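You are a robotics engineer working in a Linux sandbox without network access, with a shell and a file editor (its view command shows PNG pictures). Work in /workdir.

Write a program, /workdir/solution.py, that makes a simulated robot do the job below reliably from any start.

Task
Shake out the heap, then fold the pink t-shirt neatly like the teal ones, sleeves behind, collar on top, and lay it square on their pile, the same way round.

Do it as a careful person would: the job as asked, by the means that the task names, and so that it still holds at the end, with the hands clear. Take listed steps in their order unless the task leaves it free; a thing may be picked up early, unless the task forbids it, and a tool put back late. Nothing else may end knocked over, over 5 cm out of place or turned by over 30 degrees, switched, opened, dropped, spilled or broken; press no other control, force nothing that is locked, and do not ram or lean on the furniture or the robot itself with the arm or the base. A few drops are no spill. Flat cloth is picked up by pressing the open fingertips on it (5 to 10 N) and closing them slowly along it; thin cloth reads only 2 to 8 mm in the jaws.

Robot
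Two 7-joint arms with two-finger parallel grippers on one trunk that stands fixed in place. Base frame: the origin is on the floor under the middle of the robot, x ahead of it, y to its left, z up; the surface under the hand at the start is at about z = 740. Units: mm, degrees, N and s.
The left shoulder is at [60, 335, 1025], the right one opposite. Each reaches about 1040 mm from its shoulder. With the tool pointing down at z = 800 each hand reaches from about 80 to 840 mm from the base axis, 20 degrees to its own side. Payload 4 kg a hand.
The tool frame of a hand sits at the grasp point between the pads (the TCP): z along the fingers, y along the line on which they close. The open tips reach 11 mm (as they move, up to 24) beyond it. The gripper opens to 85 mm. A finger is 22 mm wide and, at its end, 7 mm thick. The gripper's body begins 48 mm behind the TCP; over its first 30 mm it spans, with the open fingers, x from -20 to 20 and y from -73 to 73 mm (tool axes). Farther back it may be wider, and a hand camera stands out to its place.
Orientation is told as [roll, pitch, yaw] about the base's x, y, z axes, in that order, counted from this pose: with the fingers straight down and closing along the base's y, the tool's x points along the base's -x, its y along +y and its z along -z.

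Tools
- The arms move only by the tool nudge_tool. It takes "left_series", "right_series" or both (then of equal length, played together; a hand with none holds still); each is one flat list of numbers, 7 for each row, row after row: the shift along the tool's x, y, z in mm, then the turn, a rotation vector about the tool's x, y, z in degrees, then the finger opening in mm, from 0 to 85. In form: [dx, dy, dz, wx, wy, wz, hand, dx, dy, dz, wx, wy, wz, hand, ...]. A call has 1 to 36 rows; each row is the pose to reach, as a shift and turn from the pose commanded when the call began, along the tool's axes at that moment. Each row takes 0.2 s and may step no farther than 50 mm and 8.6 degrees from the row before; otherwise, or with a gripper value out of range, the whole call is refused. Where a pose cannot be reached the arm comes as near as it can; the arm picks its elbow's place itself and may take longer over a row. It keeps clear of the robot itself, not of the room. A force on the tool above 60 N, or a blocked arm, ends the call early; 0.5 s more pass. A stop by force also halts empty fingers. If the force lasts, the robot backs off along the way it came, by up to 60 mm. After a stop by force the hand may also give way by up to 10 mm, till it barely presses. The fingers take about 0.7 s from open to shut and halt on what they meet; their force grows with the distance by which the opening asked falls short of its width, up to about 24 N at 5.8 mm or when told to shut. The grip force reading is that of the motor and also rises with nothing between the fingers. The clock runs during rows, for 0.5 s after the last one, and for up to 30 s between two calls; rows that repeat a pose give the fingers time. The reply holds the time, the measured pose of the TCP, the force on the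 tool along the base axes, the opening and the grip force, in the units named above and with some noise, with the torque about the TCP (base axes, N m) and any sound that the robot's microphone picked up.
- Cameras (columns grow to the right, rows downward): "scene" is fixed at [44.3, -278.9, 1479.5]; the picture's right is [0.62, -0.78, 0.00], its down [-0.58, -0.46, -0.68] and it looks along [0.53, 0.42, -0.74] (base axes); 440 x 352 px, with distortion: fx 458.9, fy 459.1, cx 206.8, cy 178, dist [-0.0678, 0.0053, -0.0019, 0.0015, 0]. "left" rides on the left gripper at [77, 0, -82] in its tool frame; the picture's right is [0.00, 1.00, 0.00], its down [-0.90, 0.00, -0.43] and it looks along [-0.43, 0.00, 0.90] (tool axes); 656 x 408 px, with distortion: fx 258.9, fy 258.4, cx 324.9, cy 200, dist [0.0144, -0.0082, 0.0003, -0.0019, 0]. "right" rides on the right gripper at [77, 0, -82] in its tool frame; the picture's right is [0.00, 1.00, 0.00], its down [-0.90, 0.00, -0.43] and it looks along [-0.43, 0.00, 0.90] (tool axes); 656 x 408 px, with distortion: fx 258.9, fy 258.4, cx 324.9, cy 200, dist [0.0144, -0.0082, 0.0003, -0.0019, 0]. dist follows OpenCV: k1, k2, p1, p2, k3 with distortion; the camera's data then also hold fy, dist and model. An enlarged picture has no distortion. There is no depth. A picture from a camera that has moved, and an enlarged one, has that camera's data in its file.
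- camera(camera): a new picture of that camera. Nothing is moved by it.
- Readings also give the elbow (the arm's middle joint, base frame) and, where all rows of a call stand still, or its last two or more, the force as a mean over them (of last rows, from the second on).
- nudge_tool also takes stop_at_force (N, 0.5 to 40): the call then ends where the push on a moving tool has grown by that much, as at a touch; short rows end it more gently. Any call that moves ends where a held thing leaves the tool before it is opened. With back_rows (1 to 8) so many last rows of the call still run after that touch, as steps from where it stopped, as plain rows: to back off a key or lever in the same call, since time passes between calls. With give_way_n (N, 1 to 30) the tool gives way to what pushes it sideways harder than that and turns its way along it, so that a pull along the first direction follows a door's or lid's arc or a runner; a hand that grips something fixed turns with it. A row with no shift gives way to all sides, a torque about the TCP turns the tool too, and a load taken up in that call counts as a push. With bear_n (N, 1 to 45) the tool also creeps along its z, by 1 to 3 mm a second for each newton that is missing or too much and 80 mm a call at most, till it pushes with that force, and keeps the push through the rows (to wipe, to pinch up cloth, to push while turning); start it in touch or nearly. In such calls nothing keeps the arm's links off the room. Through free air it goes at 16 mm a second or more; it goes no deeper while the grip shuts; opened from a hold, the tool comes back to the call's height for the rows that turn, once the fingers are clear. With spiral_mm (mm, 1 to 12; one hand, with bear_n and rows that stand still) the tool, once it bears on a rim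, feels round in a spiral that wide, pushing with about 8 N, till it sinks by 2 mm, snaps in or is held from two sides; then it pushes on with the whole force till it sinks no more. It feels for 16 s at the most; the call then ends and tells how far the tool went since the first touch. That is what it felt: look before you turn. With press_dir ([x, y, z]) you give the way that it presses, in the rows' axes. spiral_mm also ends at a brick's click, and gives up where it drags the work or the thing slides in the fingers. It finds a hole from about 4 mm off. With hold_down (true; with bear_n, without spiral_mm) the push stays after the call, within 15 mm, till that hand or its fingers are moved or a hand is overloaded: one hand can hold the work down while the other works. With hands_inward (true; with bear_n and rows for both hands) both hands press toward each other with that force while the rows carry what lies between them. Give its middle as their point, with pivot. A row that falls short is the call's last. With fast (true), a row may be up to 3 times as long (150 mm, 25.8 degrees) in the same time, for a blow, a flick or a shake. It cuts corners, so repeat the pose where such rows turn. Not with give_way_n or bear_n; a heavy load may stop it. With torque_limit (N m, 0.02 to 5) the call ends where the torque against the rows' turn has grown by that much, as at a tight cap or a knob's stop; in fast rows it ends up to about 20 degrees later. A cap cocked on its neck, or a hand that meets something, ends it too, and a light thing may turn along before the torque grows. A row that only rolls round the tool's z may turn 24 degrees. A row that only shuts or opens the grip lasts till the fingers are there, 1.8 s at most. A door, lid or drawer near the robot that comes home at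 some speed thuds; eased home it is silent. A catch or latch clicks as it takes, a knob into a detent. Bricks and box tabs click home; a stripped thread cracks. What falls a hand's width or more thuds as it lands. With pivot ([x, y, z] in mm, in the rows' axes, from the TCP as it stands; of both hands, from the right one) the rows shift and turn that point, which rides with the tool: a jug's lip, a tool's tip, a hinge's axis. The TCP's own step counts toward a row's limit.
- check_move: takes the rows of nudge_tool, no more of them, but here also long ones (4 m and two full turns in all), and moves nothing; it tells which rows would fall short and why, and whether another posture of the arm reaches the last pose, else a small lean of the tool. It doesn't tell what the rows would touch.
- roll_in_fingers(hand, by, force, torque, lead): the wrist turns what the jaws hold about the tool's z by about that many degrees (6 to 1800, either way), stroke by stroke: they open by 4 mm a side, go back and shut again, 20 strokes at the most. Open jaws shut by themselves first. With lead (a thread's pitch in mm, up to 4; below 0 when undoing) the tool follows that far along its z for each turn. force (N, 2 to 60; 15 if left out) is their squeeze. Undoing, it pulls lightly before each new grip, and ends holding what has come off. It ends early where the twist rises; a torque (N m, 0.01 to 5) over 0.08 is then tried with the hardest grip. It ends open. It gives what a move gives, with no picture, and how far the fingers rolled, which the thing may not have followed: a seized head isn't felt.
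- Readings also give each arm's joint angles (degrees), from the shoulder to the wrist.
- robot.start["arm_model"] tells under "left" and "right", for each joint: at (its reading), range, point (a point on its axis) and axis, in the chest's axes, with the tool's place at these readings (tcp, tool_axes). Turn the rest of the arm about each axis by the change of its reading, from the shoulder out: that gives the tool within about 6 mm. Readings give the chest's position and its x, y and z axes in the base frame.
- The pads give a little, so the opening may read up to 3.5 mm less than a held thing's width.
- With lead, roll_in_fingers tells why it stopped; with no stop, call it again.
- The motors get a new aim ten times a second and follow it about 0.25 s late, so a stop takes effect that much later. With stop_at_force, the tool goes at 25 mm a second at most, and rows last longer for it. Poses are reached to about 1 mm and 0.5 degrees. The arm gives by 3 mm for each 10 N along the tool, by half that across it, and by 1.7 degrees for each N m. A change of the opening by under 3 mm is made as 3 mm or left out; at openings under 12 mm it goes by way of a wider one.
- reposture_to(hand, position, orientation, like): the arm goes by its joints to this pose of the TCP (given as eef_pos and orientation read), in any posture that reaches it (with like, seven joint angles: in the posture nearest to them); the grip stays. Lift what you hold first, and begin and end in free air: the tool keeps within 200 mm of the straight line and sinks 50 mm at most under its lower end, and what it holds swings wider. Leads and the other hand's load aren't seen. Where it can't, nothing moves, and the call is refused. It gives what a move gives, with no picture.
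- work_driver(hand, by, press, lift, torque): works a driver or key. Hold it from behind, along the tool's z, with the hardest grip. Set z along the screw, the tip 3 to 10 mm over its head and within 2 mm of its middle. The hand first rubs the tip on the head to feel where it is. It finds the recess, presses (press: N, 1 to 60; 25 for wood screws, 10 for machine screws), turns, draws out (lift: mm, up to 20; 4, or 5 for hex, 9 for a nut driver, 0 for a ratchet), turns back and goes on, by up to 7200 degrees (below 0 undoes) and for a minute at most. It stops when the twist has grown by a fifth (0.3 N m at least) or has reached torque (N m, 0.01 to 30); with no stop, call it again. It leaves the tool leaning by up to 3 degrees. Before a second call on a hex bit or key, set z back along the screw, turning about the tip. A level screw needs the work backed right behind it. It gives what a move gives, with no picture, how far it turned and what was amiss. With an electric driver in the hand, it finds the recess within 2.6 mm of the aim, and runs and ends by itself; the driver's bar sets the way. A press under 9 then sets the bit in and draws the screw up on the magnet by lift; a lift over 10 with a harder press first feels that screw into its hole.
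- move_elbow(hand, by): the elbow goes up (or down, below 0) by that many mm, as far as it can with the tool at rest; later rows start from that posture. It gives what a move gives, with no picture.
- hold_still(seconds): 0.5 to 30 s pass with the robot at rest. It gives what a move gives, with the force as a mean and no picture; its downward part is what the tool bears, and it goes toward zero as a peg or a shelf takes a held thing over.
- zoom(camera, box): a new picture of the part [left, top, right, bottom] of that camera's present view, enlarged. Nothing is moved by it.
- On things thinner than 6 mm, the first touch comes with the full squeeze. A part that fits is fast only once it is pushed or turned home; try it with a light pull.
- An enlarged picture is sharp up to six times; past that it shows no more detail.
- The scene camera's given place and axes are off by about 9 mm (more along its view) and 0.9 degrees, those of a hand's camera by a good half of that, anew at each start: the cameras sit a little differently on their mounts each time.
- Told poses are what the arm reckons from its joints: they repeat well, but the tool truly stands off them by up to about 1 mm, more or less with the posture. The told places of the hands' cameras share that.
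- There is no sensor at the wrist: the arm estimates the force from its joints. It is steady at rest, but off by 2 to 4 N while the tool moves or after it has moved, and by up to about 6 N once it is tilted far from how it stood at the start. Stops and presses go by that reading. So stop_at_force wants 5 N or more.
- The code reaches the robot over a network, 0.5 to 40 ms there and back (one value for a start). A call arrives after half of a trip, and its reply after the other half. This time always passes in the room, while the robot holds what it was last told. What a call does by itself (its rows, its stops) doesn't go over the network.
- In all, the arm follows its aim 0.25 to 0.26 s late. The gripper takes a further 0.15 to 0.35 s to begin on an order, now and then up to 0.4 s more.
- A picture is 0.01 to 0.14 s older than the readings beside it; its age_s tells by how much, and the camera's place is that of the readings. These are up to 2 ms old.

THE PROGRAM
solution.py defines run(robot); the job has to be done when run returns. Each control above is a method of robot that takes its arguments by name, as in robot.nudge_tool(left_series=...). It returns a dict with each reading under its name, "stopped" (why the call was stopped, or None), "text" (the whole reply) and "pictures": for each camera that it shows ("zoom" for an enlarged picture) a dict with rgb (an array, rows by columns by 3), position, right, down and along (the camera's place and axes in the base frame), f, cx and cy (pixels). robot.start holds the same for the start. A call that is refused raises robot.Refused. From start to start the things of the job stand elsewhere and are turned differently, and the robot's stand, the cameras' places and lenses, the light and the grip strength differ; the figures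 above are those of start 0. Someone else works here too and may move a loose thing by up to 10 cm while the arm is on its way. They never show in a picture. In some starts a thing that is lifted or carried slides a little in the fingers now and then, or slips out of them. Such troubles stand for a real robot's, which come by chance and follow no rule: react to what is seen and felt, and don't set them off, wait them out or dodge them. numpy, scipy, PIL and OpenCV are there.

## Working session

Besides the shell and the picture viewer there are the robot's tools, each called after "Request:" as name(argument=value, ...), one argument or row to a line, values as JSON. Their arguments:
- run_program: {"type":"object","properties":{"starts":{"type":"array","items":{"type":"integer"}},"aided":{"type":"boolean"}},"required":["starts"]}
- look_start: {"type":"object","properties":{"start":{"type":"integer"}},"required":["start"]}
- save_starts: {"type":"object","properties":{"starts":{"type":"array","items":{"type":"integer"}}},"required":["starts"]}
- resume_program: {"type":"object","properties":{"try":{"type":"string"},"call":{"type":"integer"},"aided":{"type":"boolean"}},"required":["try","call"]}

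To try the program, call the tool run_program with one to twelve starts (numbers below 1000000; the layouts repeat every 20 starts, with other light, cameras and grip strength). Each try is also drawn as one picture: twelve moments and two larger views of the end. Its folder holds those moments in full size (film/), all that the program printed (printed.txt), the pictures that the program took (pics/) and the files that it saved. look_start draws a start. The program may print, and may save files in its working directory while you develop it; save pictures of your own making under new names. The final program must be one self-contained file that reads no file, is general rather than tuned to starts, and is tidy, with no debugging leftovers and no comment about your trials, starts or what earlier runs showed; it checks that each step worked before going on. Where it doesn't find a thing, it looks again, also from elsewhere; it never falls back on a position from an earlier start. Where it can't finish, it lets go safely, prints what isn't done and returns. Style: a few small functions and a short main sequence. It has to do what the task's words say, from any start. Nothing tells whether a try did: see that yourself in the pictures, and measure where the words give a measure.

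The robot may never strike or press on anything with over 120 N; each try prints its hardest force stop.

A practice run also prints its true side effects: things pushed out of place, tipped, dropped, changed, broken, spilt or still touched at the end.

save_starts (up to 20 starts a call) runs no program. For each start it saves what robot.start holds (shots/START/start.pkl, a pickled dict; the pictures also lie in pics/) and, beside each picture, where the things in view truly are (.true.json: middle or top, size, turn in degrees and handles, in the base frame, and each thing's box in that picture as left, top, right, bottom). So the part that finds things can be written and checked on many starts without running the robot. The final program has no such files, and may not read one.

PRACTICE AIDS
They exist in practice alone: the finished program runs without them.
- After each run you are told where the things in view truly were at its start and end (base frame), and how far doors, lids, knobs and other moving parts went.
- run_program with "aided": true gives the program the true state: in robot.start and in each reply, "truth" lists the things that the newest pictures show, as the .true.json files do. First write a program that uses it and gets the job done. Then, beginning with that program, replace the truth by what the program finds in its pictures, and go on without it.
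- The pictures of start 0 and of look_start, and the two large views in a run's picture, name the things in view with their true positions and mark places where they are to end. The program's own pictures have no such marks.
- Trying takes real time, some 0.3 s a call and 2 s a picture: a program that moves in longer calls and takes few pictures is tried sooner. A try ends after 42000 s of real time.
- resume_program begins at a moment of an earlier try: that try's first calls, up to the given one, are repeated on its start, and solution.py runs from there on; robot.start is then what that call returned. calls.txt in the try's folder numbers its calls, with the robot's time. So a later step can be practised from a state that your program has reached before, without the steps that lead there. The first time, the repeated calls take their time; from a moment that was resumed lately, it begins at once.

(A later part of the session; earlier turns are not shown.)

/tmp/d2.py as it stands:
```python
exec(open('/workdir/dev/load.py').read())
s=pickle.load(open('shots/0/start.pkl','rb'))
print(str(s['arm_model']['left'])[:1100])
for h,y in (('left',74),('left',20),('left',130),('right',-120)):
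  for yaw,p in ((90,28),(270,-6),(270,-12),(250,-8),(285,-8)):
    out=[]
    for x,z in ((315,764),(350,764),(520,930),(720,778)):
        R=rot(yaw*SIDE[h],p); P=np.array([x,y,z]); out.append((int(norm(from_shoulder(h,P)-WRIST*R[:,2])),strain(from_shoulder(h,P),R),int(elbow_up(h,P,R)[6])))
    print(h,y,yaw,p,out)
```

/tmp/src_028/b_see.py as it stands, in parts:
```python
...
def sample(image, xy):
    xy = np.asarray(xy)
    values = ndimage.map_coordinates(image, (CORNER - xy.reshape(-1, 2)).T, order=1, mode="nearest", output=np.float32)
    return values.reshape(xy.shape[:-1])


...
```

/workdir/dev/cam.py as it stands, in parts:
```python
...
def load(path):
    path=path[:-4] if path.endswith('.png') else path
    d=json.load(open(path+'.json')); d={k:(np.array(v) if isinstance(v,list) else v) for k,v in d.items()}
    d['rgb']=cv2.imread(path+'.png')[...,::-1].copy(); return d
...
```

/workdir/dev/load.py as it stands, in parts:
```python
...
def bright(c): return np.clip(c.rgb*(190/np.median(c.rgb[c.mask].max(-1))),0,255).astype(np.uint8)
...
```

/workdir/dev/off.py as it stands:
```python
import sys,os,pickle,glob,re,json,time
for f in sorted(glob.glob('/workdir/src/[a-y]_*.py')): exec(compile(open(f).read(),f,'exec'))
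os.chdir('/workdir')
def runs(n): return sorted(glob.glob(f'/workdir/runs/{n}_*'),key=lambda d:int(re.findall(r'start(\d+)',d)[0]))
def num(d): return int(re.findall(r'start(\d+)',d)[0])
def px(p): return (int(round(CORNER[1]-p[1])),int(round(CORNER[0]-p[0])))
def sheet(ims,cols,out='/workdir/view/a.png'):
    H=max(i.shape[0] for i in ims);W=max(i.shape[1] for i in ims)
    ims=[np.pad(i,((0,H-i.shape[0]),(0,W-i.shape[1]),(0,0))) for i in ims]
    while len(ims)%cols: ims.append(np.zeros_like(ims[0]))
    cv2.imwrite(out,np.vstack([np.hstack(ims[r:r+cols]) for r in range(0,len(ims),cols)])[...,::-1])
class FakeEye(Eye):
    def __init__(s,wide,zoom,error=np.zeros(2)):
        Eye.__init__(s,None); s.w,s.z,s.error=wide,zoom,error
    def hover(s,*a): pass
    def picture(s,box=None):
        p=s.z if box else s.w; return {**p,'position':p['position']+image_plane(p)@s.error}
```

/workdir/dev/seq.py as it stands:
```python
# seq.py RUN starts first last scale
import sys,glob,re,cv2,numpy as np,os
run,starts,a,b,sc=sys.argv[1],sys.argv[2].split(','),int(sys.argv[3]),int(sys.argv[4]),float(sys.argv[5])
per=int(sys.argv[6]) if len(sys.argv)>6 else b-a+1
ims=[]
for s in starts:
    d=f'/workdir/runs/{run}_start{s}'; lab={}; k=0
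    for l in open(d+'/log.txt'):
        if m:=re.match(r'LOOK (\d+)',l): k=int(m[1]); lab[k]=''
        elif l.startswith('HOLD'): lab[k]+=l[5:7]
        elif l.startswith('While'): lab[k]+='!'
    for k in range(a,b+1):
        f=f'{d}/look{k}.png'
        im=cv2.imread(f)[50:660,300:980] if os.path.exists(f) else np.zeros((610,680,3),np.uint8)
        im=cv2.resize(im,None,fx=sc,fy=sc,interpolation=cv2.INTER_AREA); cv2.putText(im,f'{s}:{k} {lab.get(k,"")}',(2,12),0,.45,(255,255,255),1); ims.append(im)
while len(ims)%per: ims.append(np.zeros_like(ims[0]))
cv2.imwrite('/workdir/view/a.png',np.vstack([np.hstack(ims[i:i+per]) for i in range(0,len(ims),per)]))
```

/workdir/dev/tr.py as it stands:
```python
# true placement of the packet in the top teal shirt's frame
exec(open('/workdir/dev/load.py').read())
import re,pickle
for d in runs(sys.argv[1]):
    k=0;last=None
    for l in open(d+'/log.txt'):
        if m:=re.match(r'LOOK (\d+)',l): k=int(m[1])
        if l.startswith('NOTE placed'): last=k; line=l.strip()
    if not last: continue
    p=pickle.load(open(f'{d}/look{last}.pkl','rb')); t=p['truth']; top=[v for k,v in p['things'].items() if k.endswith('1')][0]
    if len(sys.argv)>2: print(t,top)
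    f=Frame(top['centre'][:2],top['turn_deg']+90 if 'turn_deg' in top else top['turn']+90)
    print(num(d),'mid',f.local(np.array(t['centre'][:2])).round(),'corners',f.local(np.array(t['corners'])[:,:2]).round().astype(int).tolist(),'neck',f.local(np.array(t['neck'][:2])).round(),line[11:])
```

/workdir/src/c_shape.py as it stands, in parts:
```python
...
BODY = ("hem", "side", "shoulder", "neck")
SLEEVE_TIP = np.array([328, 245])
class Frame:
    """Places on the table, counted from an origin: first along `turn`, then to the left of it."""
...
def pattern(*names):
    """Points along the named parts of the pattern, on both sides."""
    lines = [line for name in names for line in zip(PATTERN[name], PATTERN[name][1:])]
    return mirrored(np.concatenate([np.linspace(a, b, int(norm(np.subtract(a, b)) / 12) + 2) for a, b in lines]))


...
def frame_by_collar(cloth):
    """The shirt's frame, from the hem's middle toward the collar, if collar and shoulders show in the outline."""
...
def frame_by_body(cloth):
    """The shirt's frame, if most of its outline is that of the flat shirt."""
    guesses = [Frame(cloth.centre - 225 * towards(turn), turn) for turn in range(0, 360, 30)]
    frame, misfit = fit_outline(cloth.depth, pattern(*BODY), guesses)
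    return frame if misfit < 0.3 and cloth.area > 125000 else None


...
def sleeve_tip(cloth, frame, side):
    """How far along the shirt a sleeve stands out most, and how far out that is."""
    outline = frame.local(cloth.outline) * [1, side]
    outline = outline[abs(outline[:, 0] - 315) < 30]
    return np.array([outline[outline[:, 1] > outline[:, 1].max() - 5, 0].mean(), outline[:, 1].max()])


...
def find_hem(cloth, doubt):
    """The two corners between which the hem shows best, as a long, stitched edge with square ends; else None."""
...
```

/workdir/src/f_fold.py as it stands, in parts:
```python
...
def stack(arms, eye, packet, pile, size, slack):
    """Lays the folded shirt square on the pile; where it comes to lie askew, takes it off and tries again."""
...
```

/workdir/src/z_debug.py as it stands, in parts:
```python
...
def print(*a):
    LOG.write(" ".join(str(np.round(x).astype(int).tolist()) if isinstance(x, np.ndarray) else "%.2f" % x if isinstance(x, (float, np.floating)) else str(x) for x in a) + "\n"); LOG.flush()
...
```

```bash
cd /workdir && sed -i "s/top\['turn_deg'\]+90 if 'turn_deg' in top else top\['turn'\]+90/top['yaw']+90/" dev/tr.py && python3 dev/tr.py 030
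```

```text
2 mid [0. 5.] corners [[-96, -84], [104, -94], [95, 99], [-94, 96]] neck [106.  -7.]  [461, 346] -5.50 [8, 0] -0.50 15.40 False
9 mid [3. 2.] corners [[-89, -85], [110, -94], [103, 84], [-99, 89]] neck [112.   2.]  [445, 333] -30.00 [9, 1] -2.00 16.41 False
10 mid [-1. -1.] corners [[-97, -97], [96, -98], [92, 95], [-91, 95]] neck [108. -14.]  [429, 280] -8.50 [8, -5] -2.50 17.80 False
13 mid [0. 5.] corners [[-94, -85], [105, -94], [104, 88], [-96, 87]] neck [110.  -6.]  [403, 340] -11.00 [10, -3] 0.50 15.64 False
14 mid [ 3. -1.] corners [[-98, 93], [-94, -96], [104, -98], [102, 98]] neck [112.  -3.]  [418, 351] 2.00 [10, -2] -0.50 16.57 False
15 mid [5. 2.] corners [[-91, -93], [104, -109], [96, 94], [-92, 94]] neck [112.  -2.]  [442, 310] -37.00 [10, -5] -2.00 19.96 False
16 mid [ 3. -3.] corners [[-97, 86], [-93, -87], [97, -103], [95, 96]] neck [113.   3.]  [410, 373] -0.50 [11, -3] 0.50 17.70 False
17 mid [0. 3.] corners [[-95, -86], [101, -94], [97, 94], [-97, 77]] neck [106.   9.]  [474, 362] -18.00 [9, -2] -0.50 17.75 False
```

```bash
cd /workdir && python3 dev/seq.py 030 0,1 2 17 0.29 8
```

```text
(no output)
```

View /workdir/view/a.png

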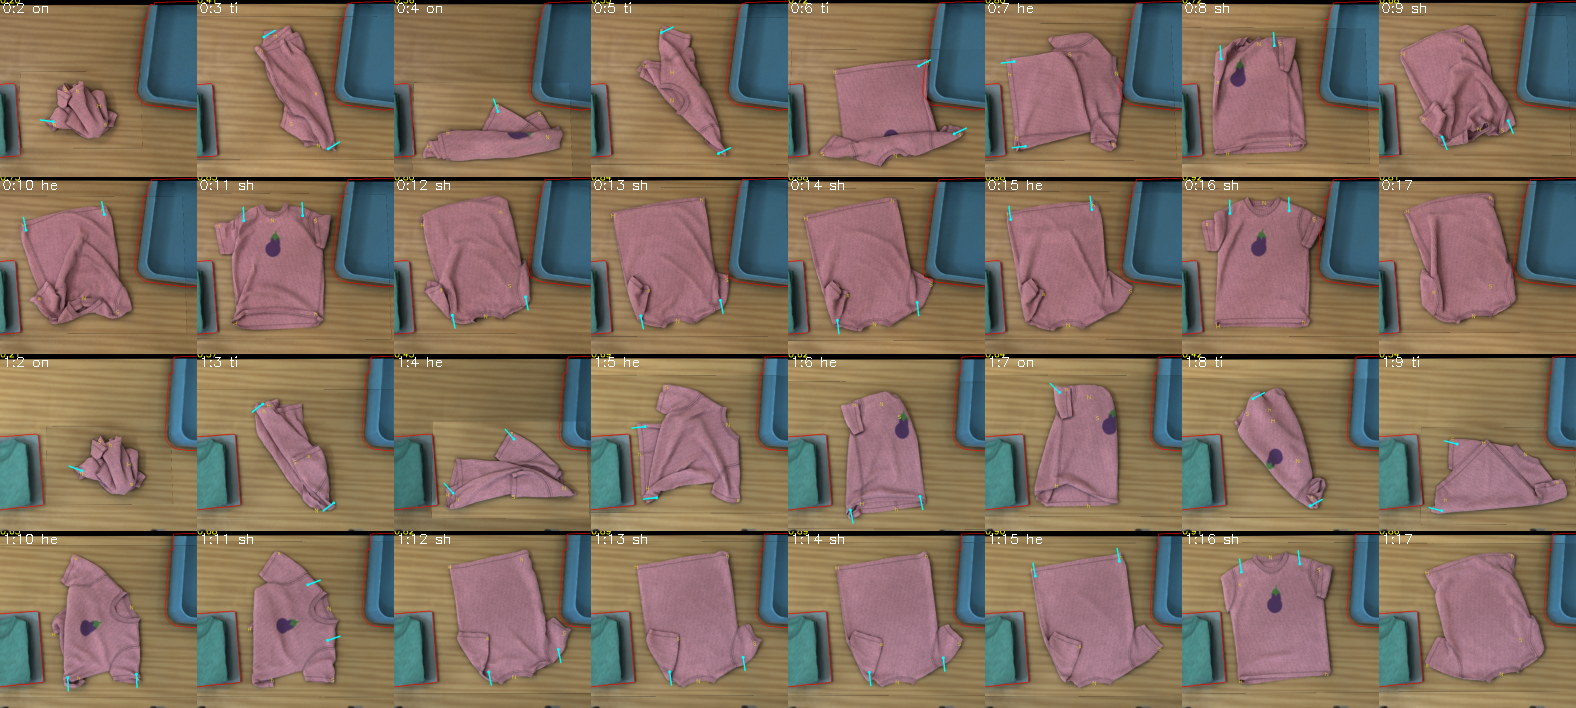

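```bash
cd /workdir && python3 - <<'E'
import cv2,numpy as np
L=[(0,12),(0,13),(0,14),(0,15),(1,12),(1,13),(1,14),(1,15),(2,9),(2,10),(2,11),(9,12),(9,13),(9,14),(12,12),(12,13),(12,14),(13,9),(13,10),(11,17)]
ims=[]
for s,k in L:
    im=cv2.imread(f'runs/030_start{s}/look{k}.png')[360:660,330:950].copy()
    im=cv2.resize(im,None,fx=.62,fy=.62,interpolation=cv2.INTER_AREA); cv2.putText(im,f'{s}:{k}',(2,14),0,.5,(255,255,255),1); ims.append(im)
cv2.imwrite('view/a.png',np.vstack([np.hstack(ims[i:i+4]) for i in range(0,20,4)]))
E
cat dev/nh.py; grep -n -A12 "LOOK 13" runs/030_start1/log.txt | cut -c1-260; grep -A22 "LOOK 13" runs/030_start1/log.txt | tail -10 | cut -c1-260
```

```text
exec(open('/workdir/dev/load.py').read())
import re
from multiprocessing import Pool
def job(a):
    run,d,k,w,z,turn,a0,W=a
    c=load(d,k); f=frame_by_body(c)
    s='%s %2d:%2d w%d z%d t%3d jaws %s %d->%d'%(run,num(d),k,w,z,turn,W,a0,c.area//1000)
    if f: s+=' droop R%2.0f L%2.0f dev %2.0f'%(*[norm(sleeve_tip(c,f,x)-SLEEVE_TIP) for x in (1,-1)],abs(sample(c.depth,f(pattern(*BODY)))).max())
    return w,s
J=[]
for run in sys.argv[1:]:
  for d in runs(run):
    L=open(d+'/log.txt').read().split('\n')
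    for i,l in enumerate(L):
        if l.startswith('HOLD shoulders'):
            j=max(k for k in range(i) if L[k].startswith('SCOOP')); lk=max(k for k in range(i) if L[k].startswith('LOOK'))
            nx=[k for k in range(i,len(L)) if L[k].startswith('LOOK')]
            if not nx: continue
            g=re.findall(r'(left|right) (\[.*?\]) (-?\d+) (\[.*?\])',L[j]); ws=[x for x in L[i:nx[0]] if x.startswith('WIDTH')]
            if abs(int(g[0][2]))<140 or int(L[lk].split()[3])<122 or not ws: continue
            nud=[x for x in L[i-1:nx[0]] if ' nud ' in x and re.search(r' w\d\.',x)]
            W=[{h:(eval(p),float(w)) for h,p,w in re.findall(r'([lr])(\[[-\d, ]+\]) w([\d.]+)',x)} for x in nud]; a,b=W[-1]['l'][0],W[-1]['r'][0]
            J.append((run,d,int(L[nx[0]].split()[1]),float(ws[0].split()[-1]),a[2],np.degrees(np.arctan2(a[1]-b[1],a[0]-b[0]))-90,int(L[lk].split()[3]),'%.1f/%.1f'%(W[0]['l'][1],W[0]['r'][1])))
with Pool(4) as p:
    for w,s in sorted(p.map(job,J)): print(s)
227:LOOK 13 area 138 motif 0 open 0.89 [[707, 124, 743], [746, -192, 753], [443, -285, 741], [461, -22, 750], [313, -90, 742]] [[320, 15], [397, -277], [746, -192], [707, 124]] 762.00
228-SCOOP left [344, 9] -172 [98, 0] right [394, -245] -172 [-82, 0]
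229-  #212 rep t551+6.0 real3  l[471, 430, 1040] w85.1 F[2, 1, -1] e361 q7=14
230-  #213 rep t556+5.2 real3  r[371, -248, 930] w24.0 F[1, -1, 0] e-319 q7=82
231-  #214 rep t560+3.5 real2  l[322, 5, 930] w85.1 F[1, 0, 0] e212 q7=30
232-  #215 nud t561+1.3 real1  l[323, 6, 865] w46.0 F[0, -1, 0] e183 q7=30 r[371, -248, 865] w46.0 F[0, -2, -1] e-307 q7=81
233-  #216 nud t564+3.2 real28  l[346, 7, 767] w3.5 F[0, 0, 12] e134 q7=33 r[393, -244, 767] w2.9 F[-6, -2, 15] e-281 q7=82
234-HOLD shoulders
235-  #217 nud t568+3.1 real31  l[520, 105, 1200] w3.3 F[0, 0, -4] e341 q7=30 r[520, -146, 1200] w2.9 F[0, -1, -2] e-342 q7=31
236-  #218 nud t570+2.8 real24  l[520, 108, 1199] w3.3 F[-1, 0, -4] e344 q7=30 r[520, -148, 1200] w2.9 F[1, -1, -2] e-341 q7=32
237-WIDTH x 266.34
238-  #219 nud t573+2.6 real22  l[791, 97, 1196] w3.3 F[-1, -2, -4] e201 q7=47 r[847, -163, 1196] w2.9 F[1, 0, -2] e-325 q7=76
239-  #220 nud t576+3.2 real31  l[333, 0, 774] w3.3 F[0, 0, 1] e158 q7=23 r[388, -260, 774] w2.4 F[-2, 0, 0] e-361 q7=68
  #221 nud t578+1.7 real11  l[299, -7, 864] w24.4 F[0, 0, -1] e204 q7=21 r[354, -267, 864] w23.5 F[-1, -1, -1] e-375 q7=77
  #222 nud t579+0.9 real0  r[354, -279, 960] w23.5 F[-1, 1, -2] e-357 q7=89
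  #223 nud t580+0.8 real0  l[299, 53, 959] w24.4 F[1, 0, -2] e283 q7=30
  #224 rep t583+3.0 real1  l[470, 430, 1040] w24.4 F[1, 0, 0] e362 q7=14
  #225 rep t589+6.2 real3  r[470, -290, 1040] w23.5 F[-1, -2, 0] e-329 q7=-5
  #226 rep t593+4.4 real2  l[360, 0, 1245] w24.4 F[0, -1, -3] e267 q7=-57
  #227 nud t596+2.3 real1  l[359, 0, 1245] w85.1 F[0, -1, -3] e267 q7=-57
LOOK 14 area 138 motif 0 open 0.89 [[703, 111, 751], [744, -199, 745], [442, -312, 742], [442, -44, 747], [309, -97, 742]] [[318, 7], [398, -288], [744, -199], [703, 111]] 767.00
SCOOP left [342, 0] -173 [96, 0] right [393, -256] -173 [-84, 0]
  #230 rep t602+6.0 real2  l[470, 430, 1040] w85.1 F[1, -2, 0] e361 q7=13
```

View /workdir/view/a.png

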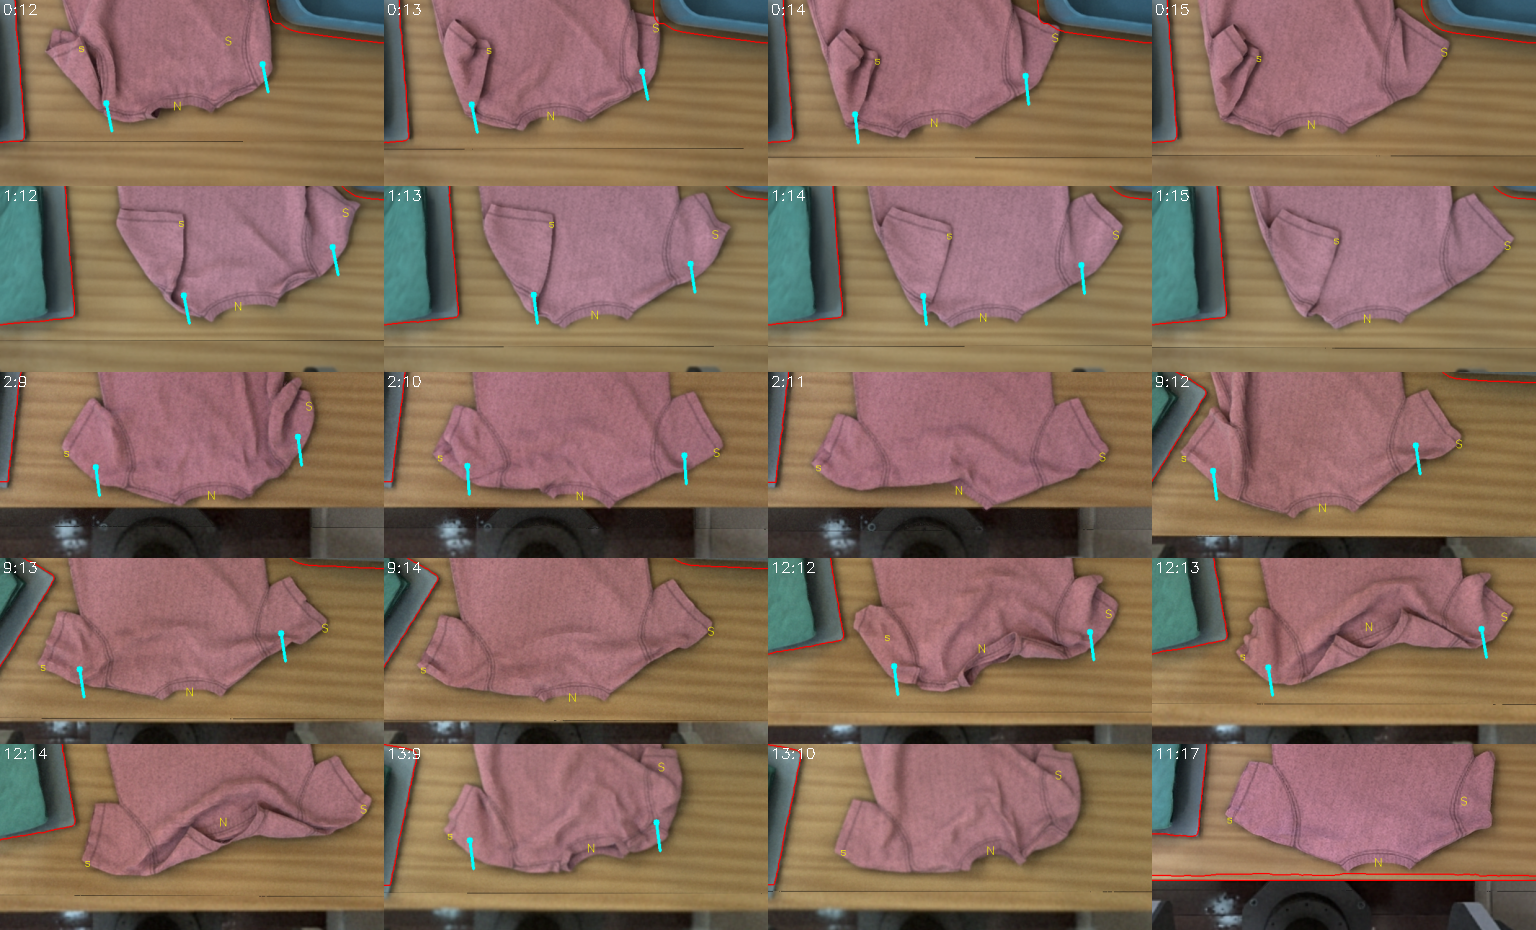

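```bash
cd /workdir && python3 - <<'E'
import cv2,numpy as np,re,glob
ims=[]
for d in sorted(glob.glob('runs/030_*'),key=lambda d:int(d.split('start')[-1])):
    L=open(d+'/log.txt').read().split('\n'); s=d.split('start')[-1]
    for i,l in enumerate(L):
        if l.startswith('HOLD shoulders'):
            j=max(k for k in range(i) if L[k].startswith('SCOOP')); lk=max(k for k in range(i) if L[k].startswith('LOOK'))
            g=re.findall(r'(left|right) (\[.*?\]) (-?\d+) (\[.*?\])',L[j]); k=int(L[lk].split()[1])
            if abs(int(g[0][2]))>100: continue
            a=cv2.imread(f'{d}/look{k}.png')[120:400,400:920]; b=cv2.imread(f'{d}/look{k+1}.png')[370:650,400:920]
            im=cv2.resize(np.vstack([a,b]),None,fx=.5,fy=.5,interpolation=cv2.INTER_AREA); cv2.putText(im,f'{s}:{k}',(2,14),0,.5,(255,255,255),1); ims.append(im)
while len(ims)%6: ims.append(np.zeros_like(ims[0]))
cv2.imwrite('view/a.png',np.vstack([np.hstack(ims[i:i+6]) for i in range(0,len(ims),6)]))
import pickle
for s in (0,1,2,9,10,11,12,13,14,15,16,17):
    last=None
    for k in range(1,30):
        try: t=pickle.load(open(f'runs/030_start{s}/look{k}.pkl','rb'))['things']
        except Exception: break
        now={n:(v['centre'][:2],v.get('yaw')) for n,v in t.items() if n.endswith('1') or 'tub' in n}
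        if last:
            for n in now:
                if n in last and np.hypot(*np.subtract(now[n][0],last[n][0]))>3: print(s,k,n,last[n],now[n])
        last=now
E
```

```text
15 5 folded teal t-shirt1 ([456.0, 294.0], -123.0) ([443.0, 310.0], -128.0)
```

View /workdir/view/a.png

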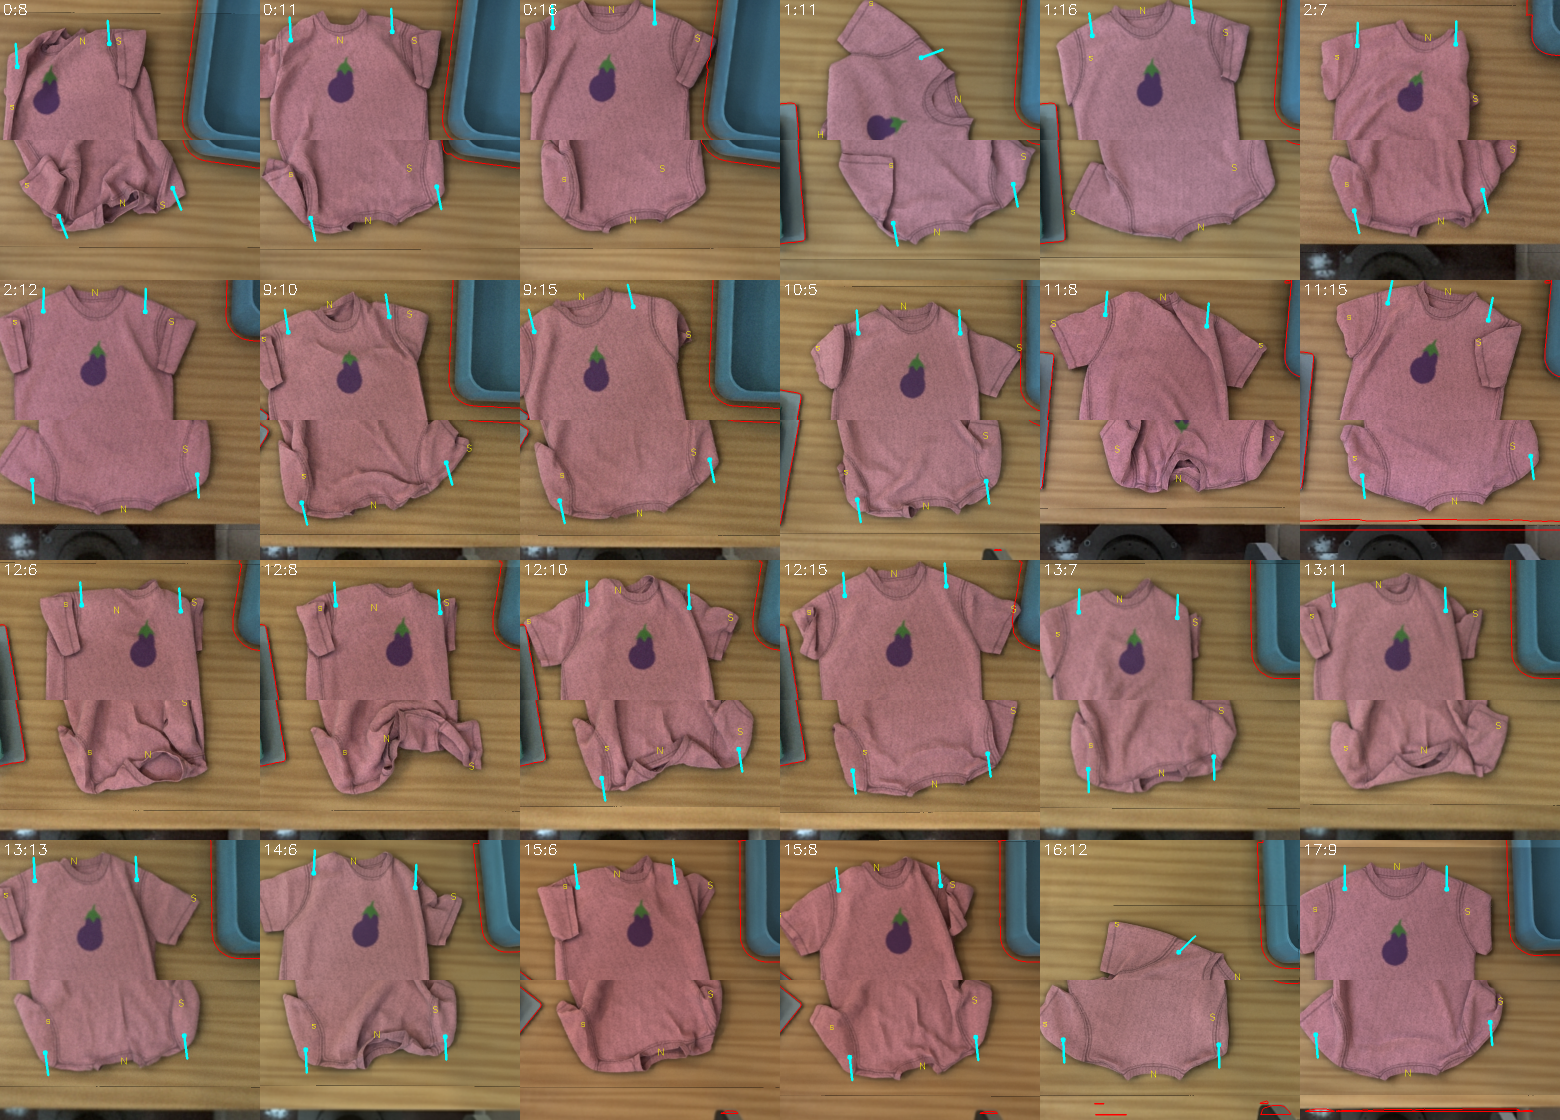

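```bash
cd /workdir && python3 - <<'E'
import re,glob
for d in sorted(glob.glob('runs/030_*'),key=lambda d:int(d.split('start')[-1])):
    L=open(d+'/log.txt').read().split('\n'); s=d.split('start')[-1]
    for i,l in enumerate(L):
        if l.startswith('HOLD shoulders'):
            j=max(k for k in range(i) if L[k].startswith('SCOOP')); lk=max(k for k in range(i) if L[k].startswith('LOOK'))
            g=re.findall(r'(left|right) (\[.*?\]) (-?\d+) (\[.*?\])',L[j]); k=int(L[lk].split()[1])
            if abs(int(g[0][2]))>100: continue
            print(s,k,L[j][6:])
E
awk '/^LOOK 4 /,/^LOOK 5 /' runs/030_start15/log.txt | cut -c1-220; python3 dev/seq.py 030 15 3 5 0.6
```

```text
0 8 left [627, 145] 4 [94, 0] right [673, -38] 4 [-86, 24]
0 11 left [680, 119] 2 [92, 0] right [697, -85] 2 [-88, 18]
0 16 left [704, 114] 1 [91, 6] right [714, -90] 1 [-89, 12]
1 11 left [644, -102] -69 [200, 18] right [452, -171] -69 [-160, 18]
1 16 left [688, 76] 7 [97, 0] right [716, -127] 7 [-83, 18]
2 7 left [669, 66] -2 [88, 0] right [671, -131] -2 [-92, 24]
2 12 left [697, 93] 0 [90, 6] right [696, -111] 0 [-90, 12]
9 10 left [655, 124] 8 [99, 0] right [686, -78] 8 [-81, 18]
9 15 left [656, 151] 13 [103, 0] right [706, -46] 13 [-87, 18]
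10 5 left [654, 24] 2 [93, 0] right [654, -180] 2 [-87, 18]
11 8 left [691, 49] -4 [85, 12] right [667, -154] -4 [-95, 6]
11 15 left [714, 5] -11 [88, 30] right [680, -196] -11 [-102, 0]
12 6 left [670, 17] 3 [93, 18] right [657, -182] 3 [-87, 0]
12 8 left [669, 28] 4 [95, 6] right [654, -180] 4 [-85, 12]
12 10 left [671, 45] 1 [92, 0] right [665, -159] 1 [-88, 18]
12 15 left [689, 50] 4 [94, 6] right [707, -153] 4 [-86, 12]
13 7 left [656, 102] 0 [89, 0] right [644, -95] 0 [-91, 24]
13 11 left [670, 113] 0 [90, 0] right [659, -111] 0 [-90, 6]
13 13 left [679, 111] 2 [93, 0] right [680, -93] 2 [-87, 18]
14 6 left [693, 72] -2 [87, 6] right [665, -130] -2 [-93, 12]
15 6 left [666, 64] 7 [97, 0] right [676, -131] 7 [-83, 24]
15 8 left [659, 62] 6 [97, 0] right [669, -142] 6 [-83, 18]
16 12 left [536, -97] -46 [44, 6] right [394, -244] -46 [-136, 12]
17 9 left [663, 91] 0 [90, 0] right [662, -113] 0 [-90, 18]
LOOK 4 area 83 motif 0 open 0.57 [[445, 94, 749], [632, 39, 747], [474, -96, 760], [509, 9, 741], [380, -212, 741]] [[357, -254], [371, -259], [654, 22], [469, 153]] 772.00
SCOOP left [459, 125] 54 [85, 12] right [625, 10] 54 [-35, 6]
  #48 rep t115+5.8 real3  l[470, 431, 1040] w85.1 F[-1, -1, 0] e359 q7=14
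  #49 rep t122+6.8 real5  r[640, 28, 930] w23.8 F[0, 2, 2] e-161 q7=115
  #50 rep t126+4.3 real3  l[482, 127, 930] w85.1 F[0, 1, 0] e282 q7=84
  #51 nud t127+1.4 real1  l[482, 127, 865] w46.5 F[1, 0, 1] e270 q7=88 r[640, 28, 865] w46.5 F[2, 2, 2] e-152 q7=115
  #52 nud t130+3.0 real40  l[463, 128, 768] w3.3 F[6, -2, 6] e264 q7=92 r[627, 12, 766] w1.7 F[-3, 4, 9] e-156 q7=118
HOLD hem
  #53 nud t133+3.0 real40  l[520, 80, 1200] w3.3 F[0, 1, 0] e290 q7=120 r[521, -120, 1199] w1.7 F[0, 2, 1] e-289 q7=76
  #54 nud t135+1.4 real12 STOP stopped in row 1 (right hand): the force on the tool changed by as much as was asked; the commanded pose now l l[520, 88, 1201] w3.3 F[0, -3, -1] e294 q7=121 r[521, -127, 1198] w1.7 F[1, 4,
  #55 nud t136+1.7 real18  l[517, 76, 1206] w3.3 F[-3, -1, 3] e290 q7=119 r[517, -116, 1206] w1.7 F[-2, 1, 5] e-292 q7=75
WIDTH x 200.60
  #56 nud t139+2.4 real25  l[805, 71, 1193] w3.3 F[2, -1, 0] e285 q7=135 r[804, -133, 1196] w1.7 F[1, 2, 1] e-308 q7=94
  #57 nud t142+3.2 real39  l[334, 72, 775] w2.6 F[0, -1, 2] e226 q7=113 r[333, -133, 776] w1.7 F[0, 3, 3] e-334 q7=121
  #58 nud t144+1.8 real19  l[300, 73, 864] w24.1 F[2, 0, 0] e264 q7=110 r[299, -132, 867] w23.8 F[0, 1, 0] e-305 q7=102
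  #59 nud t145+1.2 real2  r[300, -223, 963] w23.8 F[0, 1, 1] e-336 q7=105
  #60 nud t146+1.1 real1  l[300, 162, 960] w24.1 F[-1, 1, 0] e329 q7=91
  #61 rep t151+4.6 real3  l[470, 430, 1040] w24.1 F[0, 0, 0] e360 q7=14
  #62 rep t157+6.2 real4  r[470, -290, 1040] w23.8 F[0, 2, 1] e-323 q7=-5
  #63 rep t161+4.3 real3  l[359, 0, 1245] w24.1 F[1, 0, -1] e267 q7=-57
  #64 nud t163+1.7 real1  l[359, 0, 1245] w85.1 F[1, 0, -1] e267 q7=-57
LOOK 5 area 89 motif 2022 open 0.60 [[343, 137, 747], [302, -98, 742], [654, -100, 747], [673, 48, 745], [647, 35, 750]] [[316, 126], [311, -130], [647, -110], [674, 103]] 785.00
```

View /workdir/view/a.png

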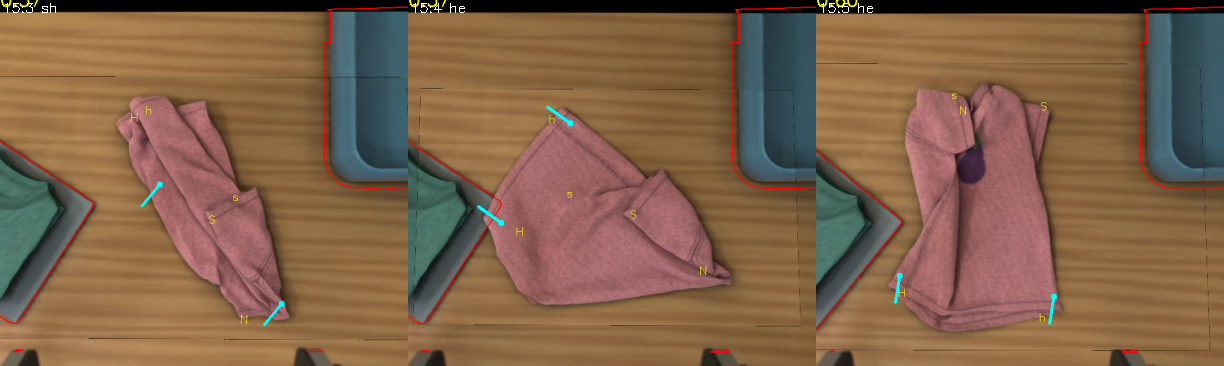

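```bash
cd /workdir && cat > dev/cs.py <<'E'
import sys,glob,re,numpy as np
for d in sorted(glob.glob(f'/workdir/runs/{sys.argv[1]}_*'),key=lambda d:int(d.split('start')[-1])):
    for l in open(d+'/log.txt'):
        if l.startswith('NOTE sides'):
            v=np.array(eval(l[l.index('['):])).reshape(-1,15)
            if len(v)==2: print('%3s'%d.split('start')[-1],'R',*v[0][::2],' L',*v[1][::2],' w',*v.sum(0)[::2])
E
python3 dev/cs.py 030; python3 - <<'E'
import sys; sys.argv=['x']
exec(open('/workdir/dev/load.py').read())
ims=[]
for s,k in [(2,19),(9,22),(10,15),(13,21),(14,16),(15,17),(16,22),(17,18)]:
    c=load(f'/workdir/runs/030_start{s}',k); top=[v for n,v in c.things.items() if n.endswith('1')][0]
    f=Frame(top['centre'][:2],top['yaw']+90); g=np.stack(np.meshgrid(np.arange(150,-150,-.77),np.arange(150,-150,-.77),indexing='ij'),-1)
    b=bright(c); im=np.stack([sample(b[...,i],f(g)) for i in range(3)],-1).astype(np.uint8).copy()
    P=lambda a,l:(int((150-l)/.77),int((150-a)/.77)); cv2.rectangle(im,P(114.5,94.5),P(-114.5,-94.5),(255,255,0),1)
    cv2.putText(im,str(s),(2,14),0,.5,(255,255,255),1); ims.append(im)
sheet(ims,4)
E
```

```text
  2 R 93 89 87 87 86 86 85 84  L 93 94 95 97 98 97 100 103  w 186 183 182 184 184 183 185 187
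  9 R 73 75 78 80 82 82 83 87  L 106 101 98 95 92 88 88 85  w 179 176 176 175 174 170 171 172
 10 R 91 92 92 92 88 87 87 82  L 93 95 99 98 98 96 98 100  w 184 187 191 190 186 183 185 182
 13 R 87 86 85 84 89 89 88 88  L 104 101 101 100 98 96 98 97  w 191 187 186 184 187 185 186 185
 14 R 94 96 96 97 96 95 95 94  L 92 90 95 97 97 96 99 101  w 186 186 191 194 193 191 194 195
 15 R 77 81 84 85 87 89 90 90  L 104 103 101 98 97 95 96 93  w 181 184 185 183 184 184 186 183
 16 R 85 87 85 85 84 84 85 85  L 95 99 97 97 98 96 99 99  w 180 186 182 182 182 180 184 184
 17 R 76 80 82 86 88 91 93 95  L 89 88 90 88 87 86 88 89  w 165 168 172 174 175 177 181 184
```

View /workdir/view/a.png

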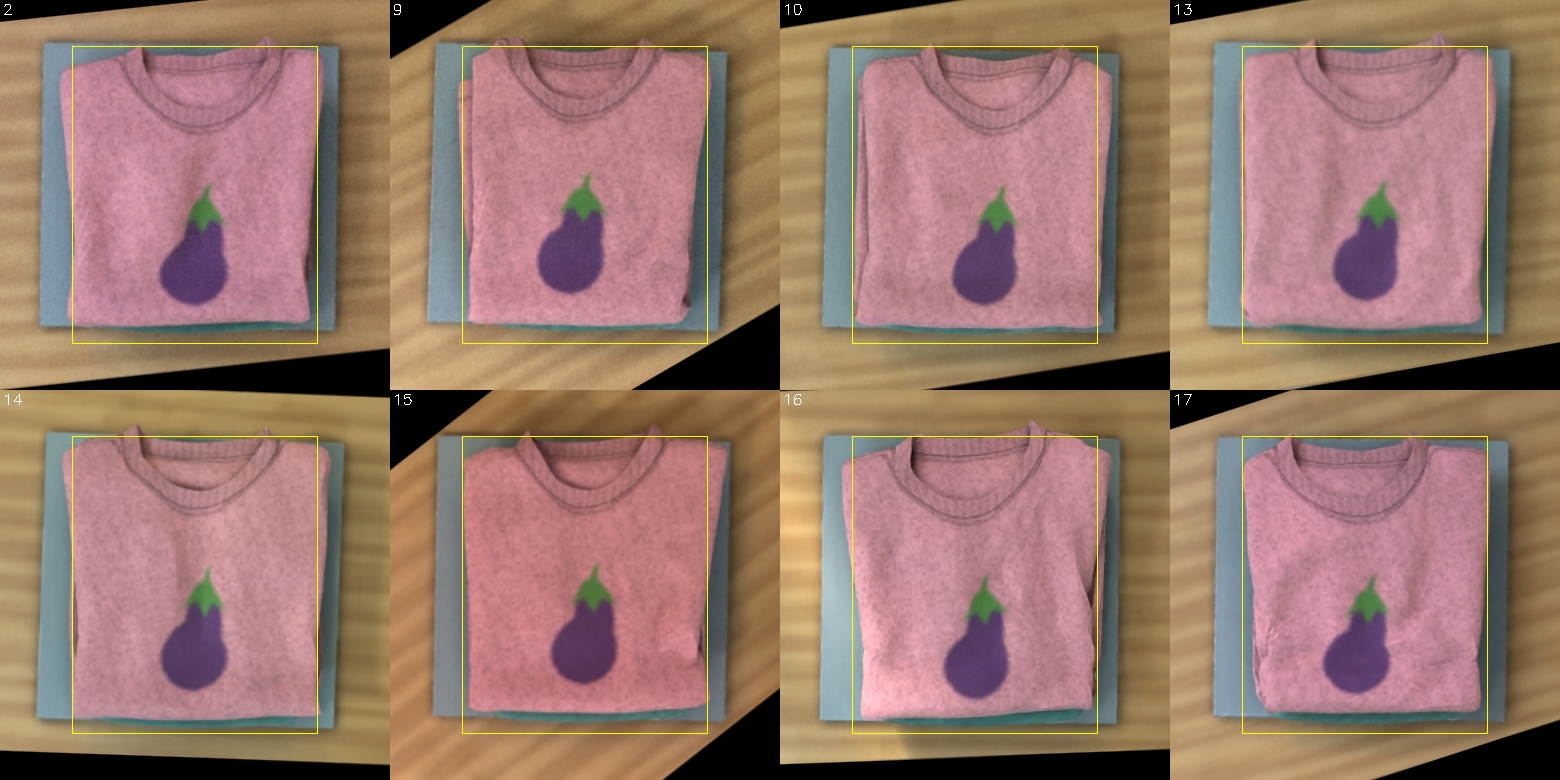

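```bash
cd /workdir && python3 dev/seq.py 030 11,16 2 17 0.29 8
```

```text
(no output)
```

View /workdir/view/a.png

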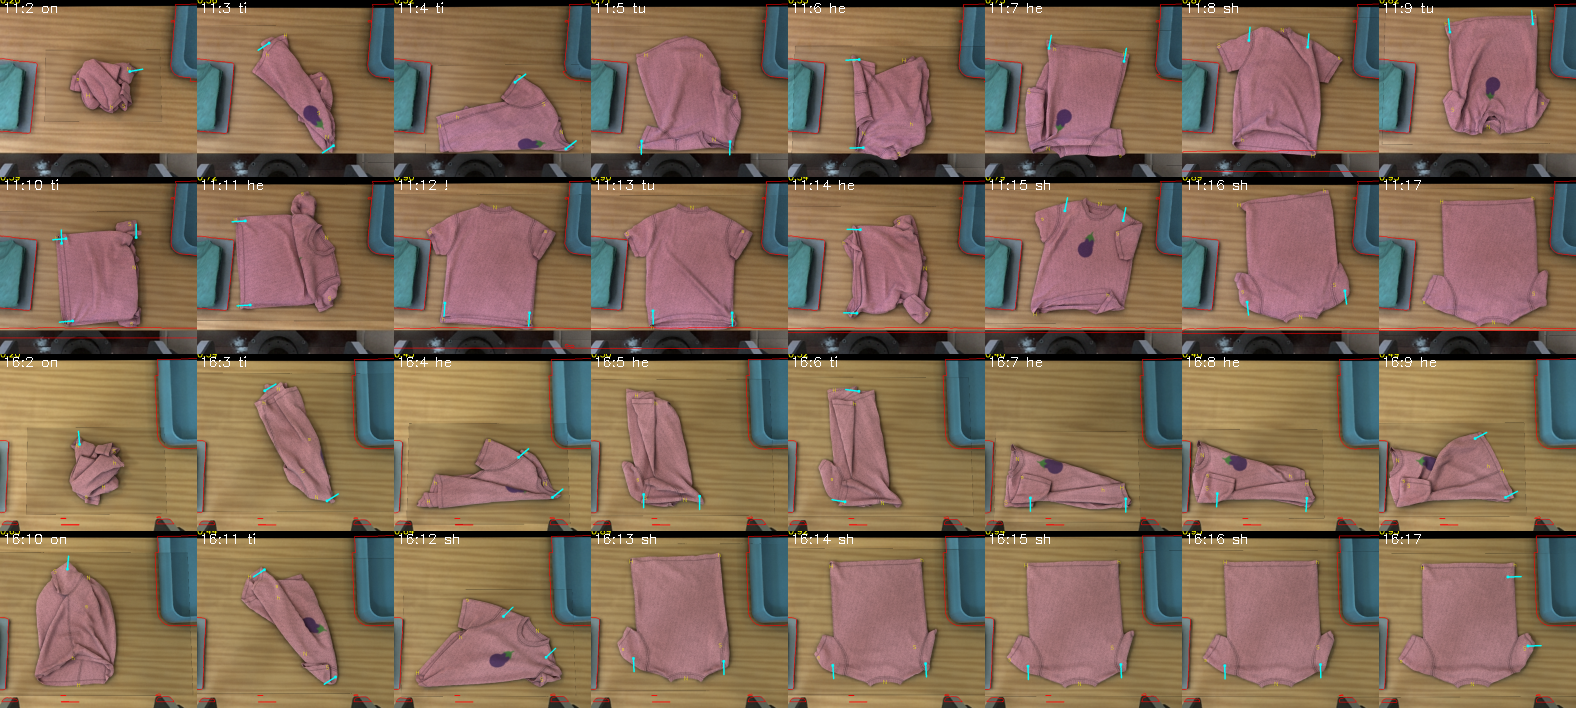

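```bash
cd /workdir && cat dev/d2.py; python3 - <<'E'
import sys; sys.argv=['x']
exec(open('/workdir/dev/load.py').read())
for s,k in [(12,16),(9,13),(9,14),(11,17),(2,10),(2,11),(10,9),(14,10),(16,14),(16,15),(16,16),(17,11),(17,12)]:
    c=load(f'/workdir/runs/030_start{s}',k); fc=frame_by_collar(c); fb=frame_by_body(c); h=find_hem(c,0)
    t=''
    if fb:
        P=pattern(*BODY); d=sample(c.depth,fb(P)); i=abs(d).argmax()
        t='dev %.0f at %s droop %s'%(d[i],P[i].round(),[round(norm(sleeve_tip(c,fb,x)-SLEEVE_TIP)) for x in (1,-1)])
    print(s,k,c.area//1000,fc and round(fc.turn),fb and round(fb.turn),h and [x[0].round() for x in h],t)
E
```

```text
exec(open('/workdir/dev/dry.py').read())
import time
class Out(Exception): pass
_t=take_hold
def take_hold(*a):
    t0=time.time(); h=_t(*a); print(h[:2]+('(%.0fs)'%(time.time()-t0) if time.time()-t0>3 else ''),end=' '); return h
_pl=pluck
def pluck(*a): print('PLUCK',end=' '); _pl(*a)
_f=Eye.find
def find(s,*a):
    if not s.arms.robot.files: raise Out
    return _f(s,*a)
Eye.find=find
_n=Dry.nudge_tool
Dry.nudge_tool=lambda s,bear_n=None,**k:_n(s,**k)
for d in runs(sys.argv[1]):
    fs=[f'{d}/look{k}.pkl' for k in range(1,40) if os.path.exists(f'{d}/look{k}.pkl')]
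    fs=[f for f in fs if not pickle.load(open(f,'rb')).get('pile')]
    r=Dry(fs); a=Arms(r); e=Eye(a); e.error=r.L['error']; print(num(d),end=': ')
    try: shake_out(a,e); print('FLAT')
    except Out: print()
12 16 120 None None [array([342.,  45.]), array([ 375., -249.])] 
9 13 136 -171 None [array([679., 169.]), array([ 728., -141.])] 
9 14 137 -173 None [array([671., 171.]), array([ 723., -137.])] 
11 17 142 -177 -178 [array([747.,  62.]), array([ 757., -250.])] dev -6 at [430. -62.] droop [58, 7]
2 10 141 None -176 [array([717., 125.]), array([ 737., -191.])] dev -26 at [425. -71.] droop [12, 16]
2 11 138 None -175 [array([701., 131.]), array([ 726., -186.])] dev -59 at [433. -44.] droop [13, 8]
10 9 141 -166 -168 [array([665., 124.]), array([ 735., -171.])] dev -12 at [433.  44.] droop [5, 13]
14 10 145 None -171 [array([689., 146.]), array([ 744., -173.])] dev -21 at [433. -44.] droop [8, 16]
16 14 140 -177 -177 [array([726., 133.]), array([ 734., -180.])] dev -9 at [425. -71.] droop [67, 20]
16 15 142 -178 -177 [array([716., 141.]), array([ 729., -180.])] dev -8 at [430. -62.] droop [64, 9]
16 16 145 -178 -178 [array([725., 136.]), array([ 728., -186.])] dev -7 at [430. -62.] droop [52, 4]
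17 11 142 -172 -171 [array([685., 181.]), array([ 739., -121.])] dev -12 at [ 12. 162.] droop [12, 9]
17 12 143 -173 -171 [array([678., 179.]), array([ 728., -128.])] dev -11 at [ 391. -145.] droop [10, 5]
```

```bash
cd /workdir && cat > dev/sl.py <<'E'
# sleeve outcomes after shoulder holds, by truth
import sys,glob,re,numpy as np,collections
def state(l):
    m=re.search(r'open [\d.]+ (\[\[.*?\]\])',l); P=np.array(eval(m[1]),float); hem=P[:2,:2].mean(0); a=P[4,:2]-hem; a/=np.linalg.norm(a); left=np.array([-a[1],a[0]])
    out={}
    for p in P[2:4]:
        pass
    # own corner 2 is on the robot's right when the shirt lies face down, collar near
    for n,p,s in (('R',P[2],1),('L',P[3],-1)):
        lat=s*(p[:2]-hem)@left; out[n]='out' if lat>222 else 'half' if lat>190 else 'under' if p[2]<=742 else 'top'
    return out
for run in sys.argv[1:]:
    C=collections.defaultdict(collections.Counter)
    for d in glob.glob(f'/workdir/runs/{run}_*'):
        L=open(d+'/log.txt').read().split('\n')
        for i,l in enumerate(L):
            if l.startswith('HOLD shoulders'):
                j=max(k for k in range(i) if L[k].startswith('SCOOP')); lk=max(k for k in range(i) if L[k].startswith('LOOK')); nx=[k for k in range(i,len(L)) if L[k].startswith('LOOK')]
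                if not nx or int(L[nx[0]].split()[5])>300 or int(L[nx[0]].split()[3])<105: continue
                far=abs(int(re.findall(r'(left|right) (\[.*?\]) (-?\d+)',L[j])[0][2]))<110; b=state(L[nx[0]])
                for n in 'LR': C['far' if far else 'near '+state(L[lk])[n],n][b[n]]+=1
    for k in sorted(C): print(run,k,dict(C[k].most_common()))
E
python3 dev/sl.py 027 028 030
```

```text
027 ('far', 'L') {'under': 21, 'top': 2}
027 ('far', 'R') {'under': 12, 'top': 7, 'half': 3, 'out': 1}
027 ('near half', 'L') {'half': 2}
027 ('near half', 'R') {'out': 3, 'half': 2}
027 ('near out', 'L') {'out': 3}
027 ('near out', 'R') {'out': 3}
027 ('near top', 'L') {'out': 1, 'half': 1}
027 ('near top', 'R') {'half': 2, 'top': 1, 'out': 1}
027 ('near under', 'L') {'out': 5, 'half': 3, 'under': 3, 'top': 2}
027 ('near under', 'R') {'out': 5, 'half': 2, 'under': 1}
028 ('far', 'L') {'under': 8, 'top': 5, 'out': 4, 'half': 3}
028 ('far', 'R') {'under': 12, 'top': 7, 'half': 1}
028 ('near half', 'L') {'half': 6, 'out': 4, 'under': 1}
028 ('near half', 'R') {'out': 5, 'half': 2}
028 ('near out', 'L') {'out': 19, 'half': 1}
028 ('near out', 'R') {'out': 4}
028 ('near top', 'L') {'top': 8, 'out': 3, 'half': 1, 'under': 1}
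028 ('near top', 'R') {'top': 20, 'half': 4, 'under': 2, 'out': 1}
028 ('near under', 'L') {'under': 7, 'half': 5, 'out': 3}
028 ('near under', 'R') {'under': 9, 'half': 6, 'top': 3, 'out': 3}
030 ('far', 'L') {'under': 12, 'top': 6, 'half': 2, 'out': 2}
030 ('far', 'R') {'under': 15, 'top': 4, 'half': 3}
030 ('near half', 'L') {'out': 7, 'half': 3}
030 ('near half', 'R') {'out': 7, 'half': 3}
030 ('near out', 'L') {'out': 11}
030 ('near out', 'R') {'out': 7}
030 ('near top', 'L') {'top': 8, 'out': 1, 'half': 1}
030 ('near top', 'R') {'under': 1, 'top': 1, 'out': 1, 'half': 1}
030 ('near under', 'L') {'half': 6, 'under': 2, 'out': 2}
030 ('near under', 'R') {'under': 12, 'half': 5, 'out': 2, 'top': 1}
```

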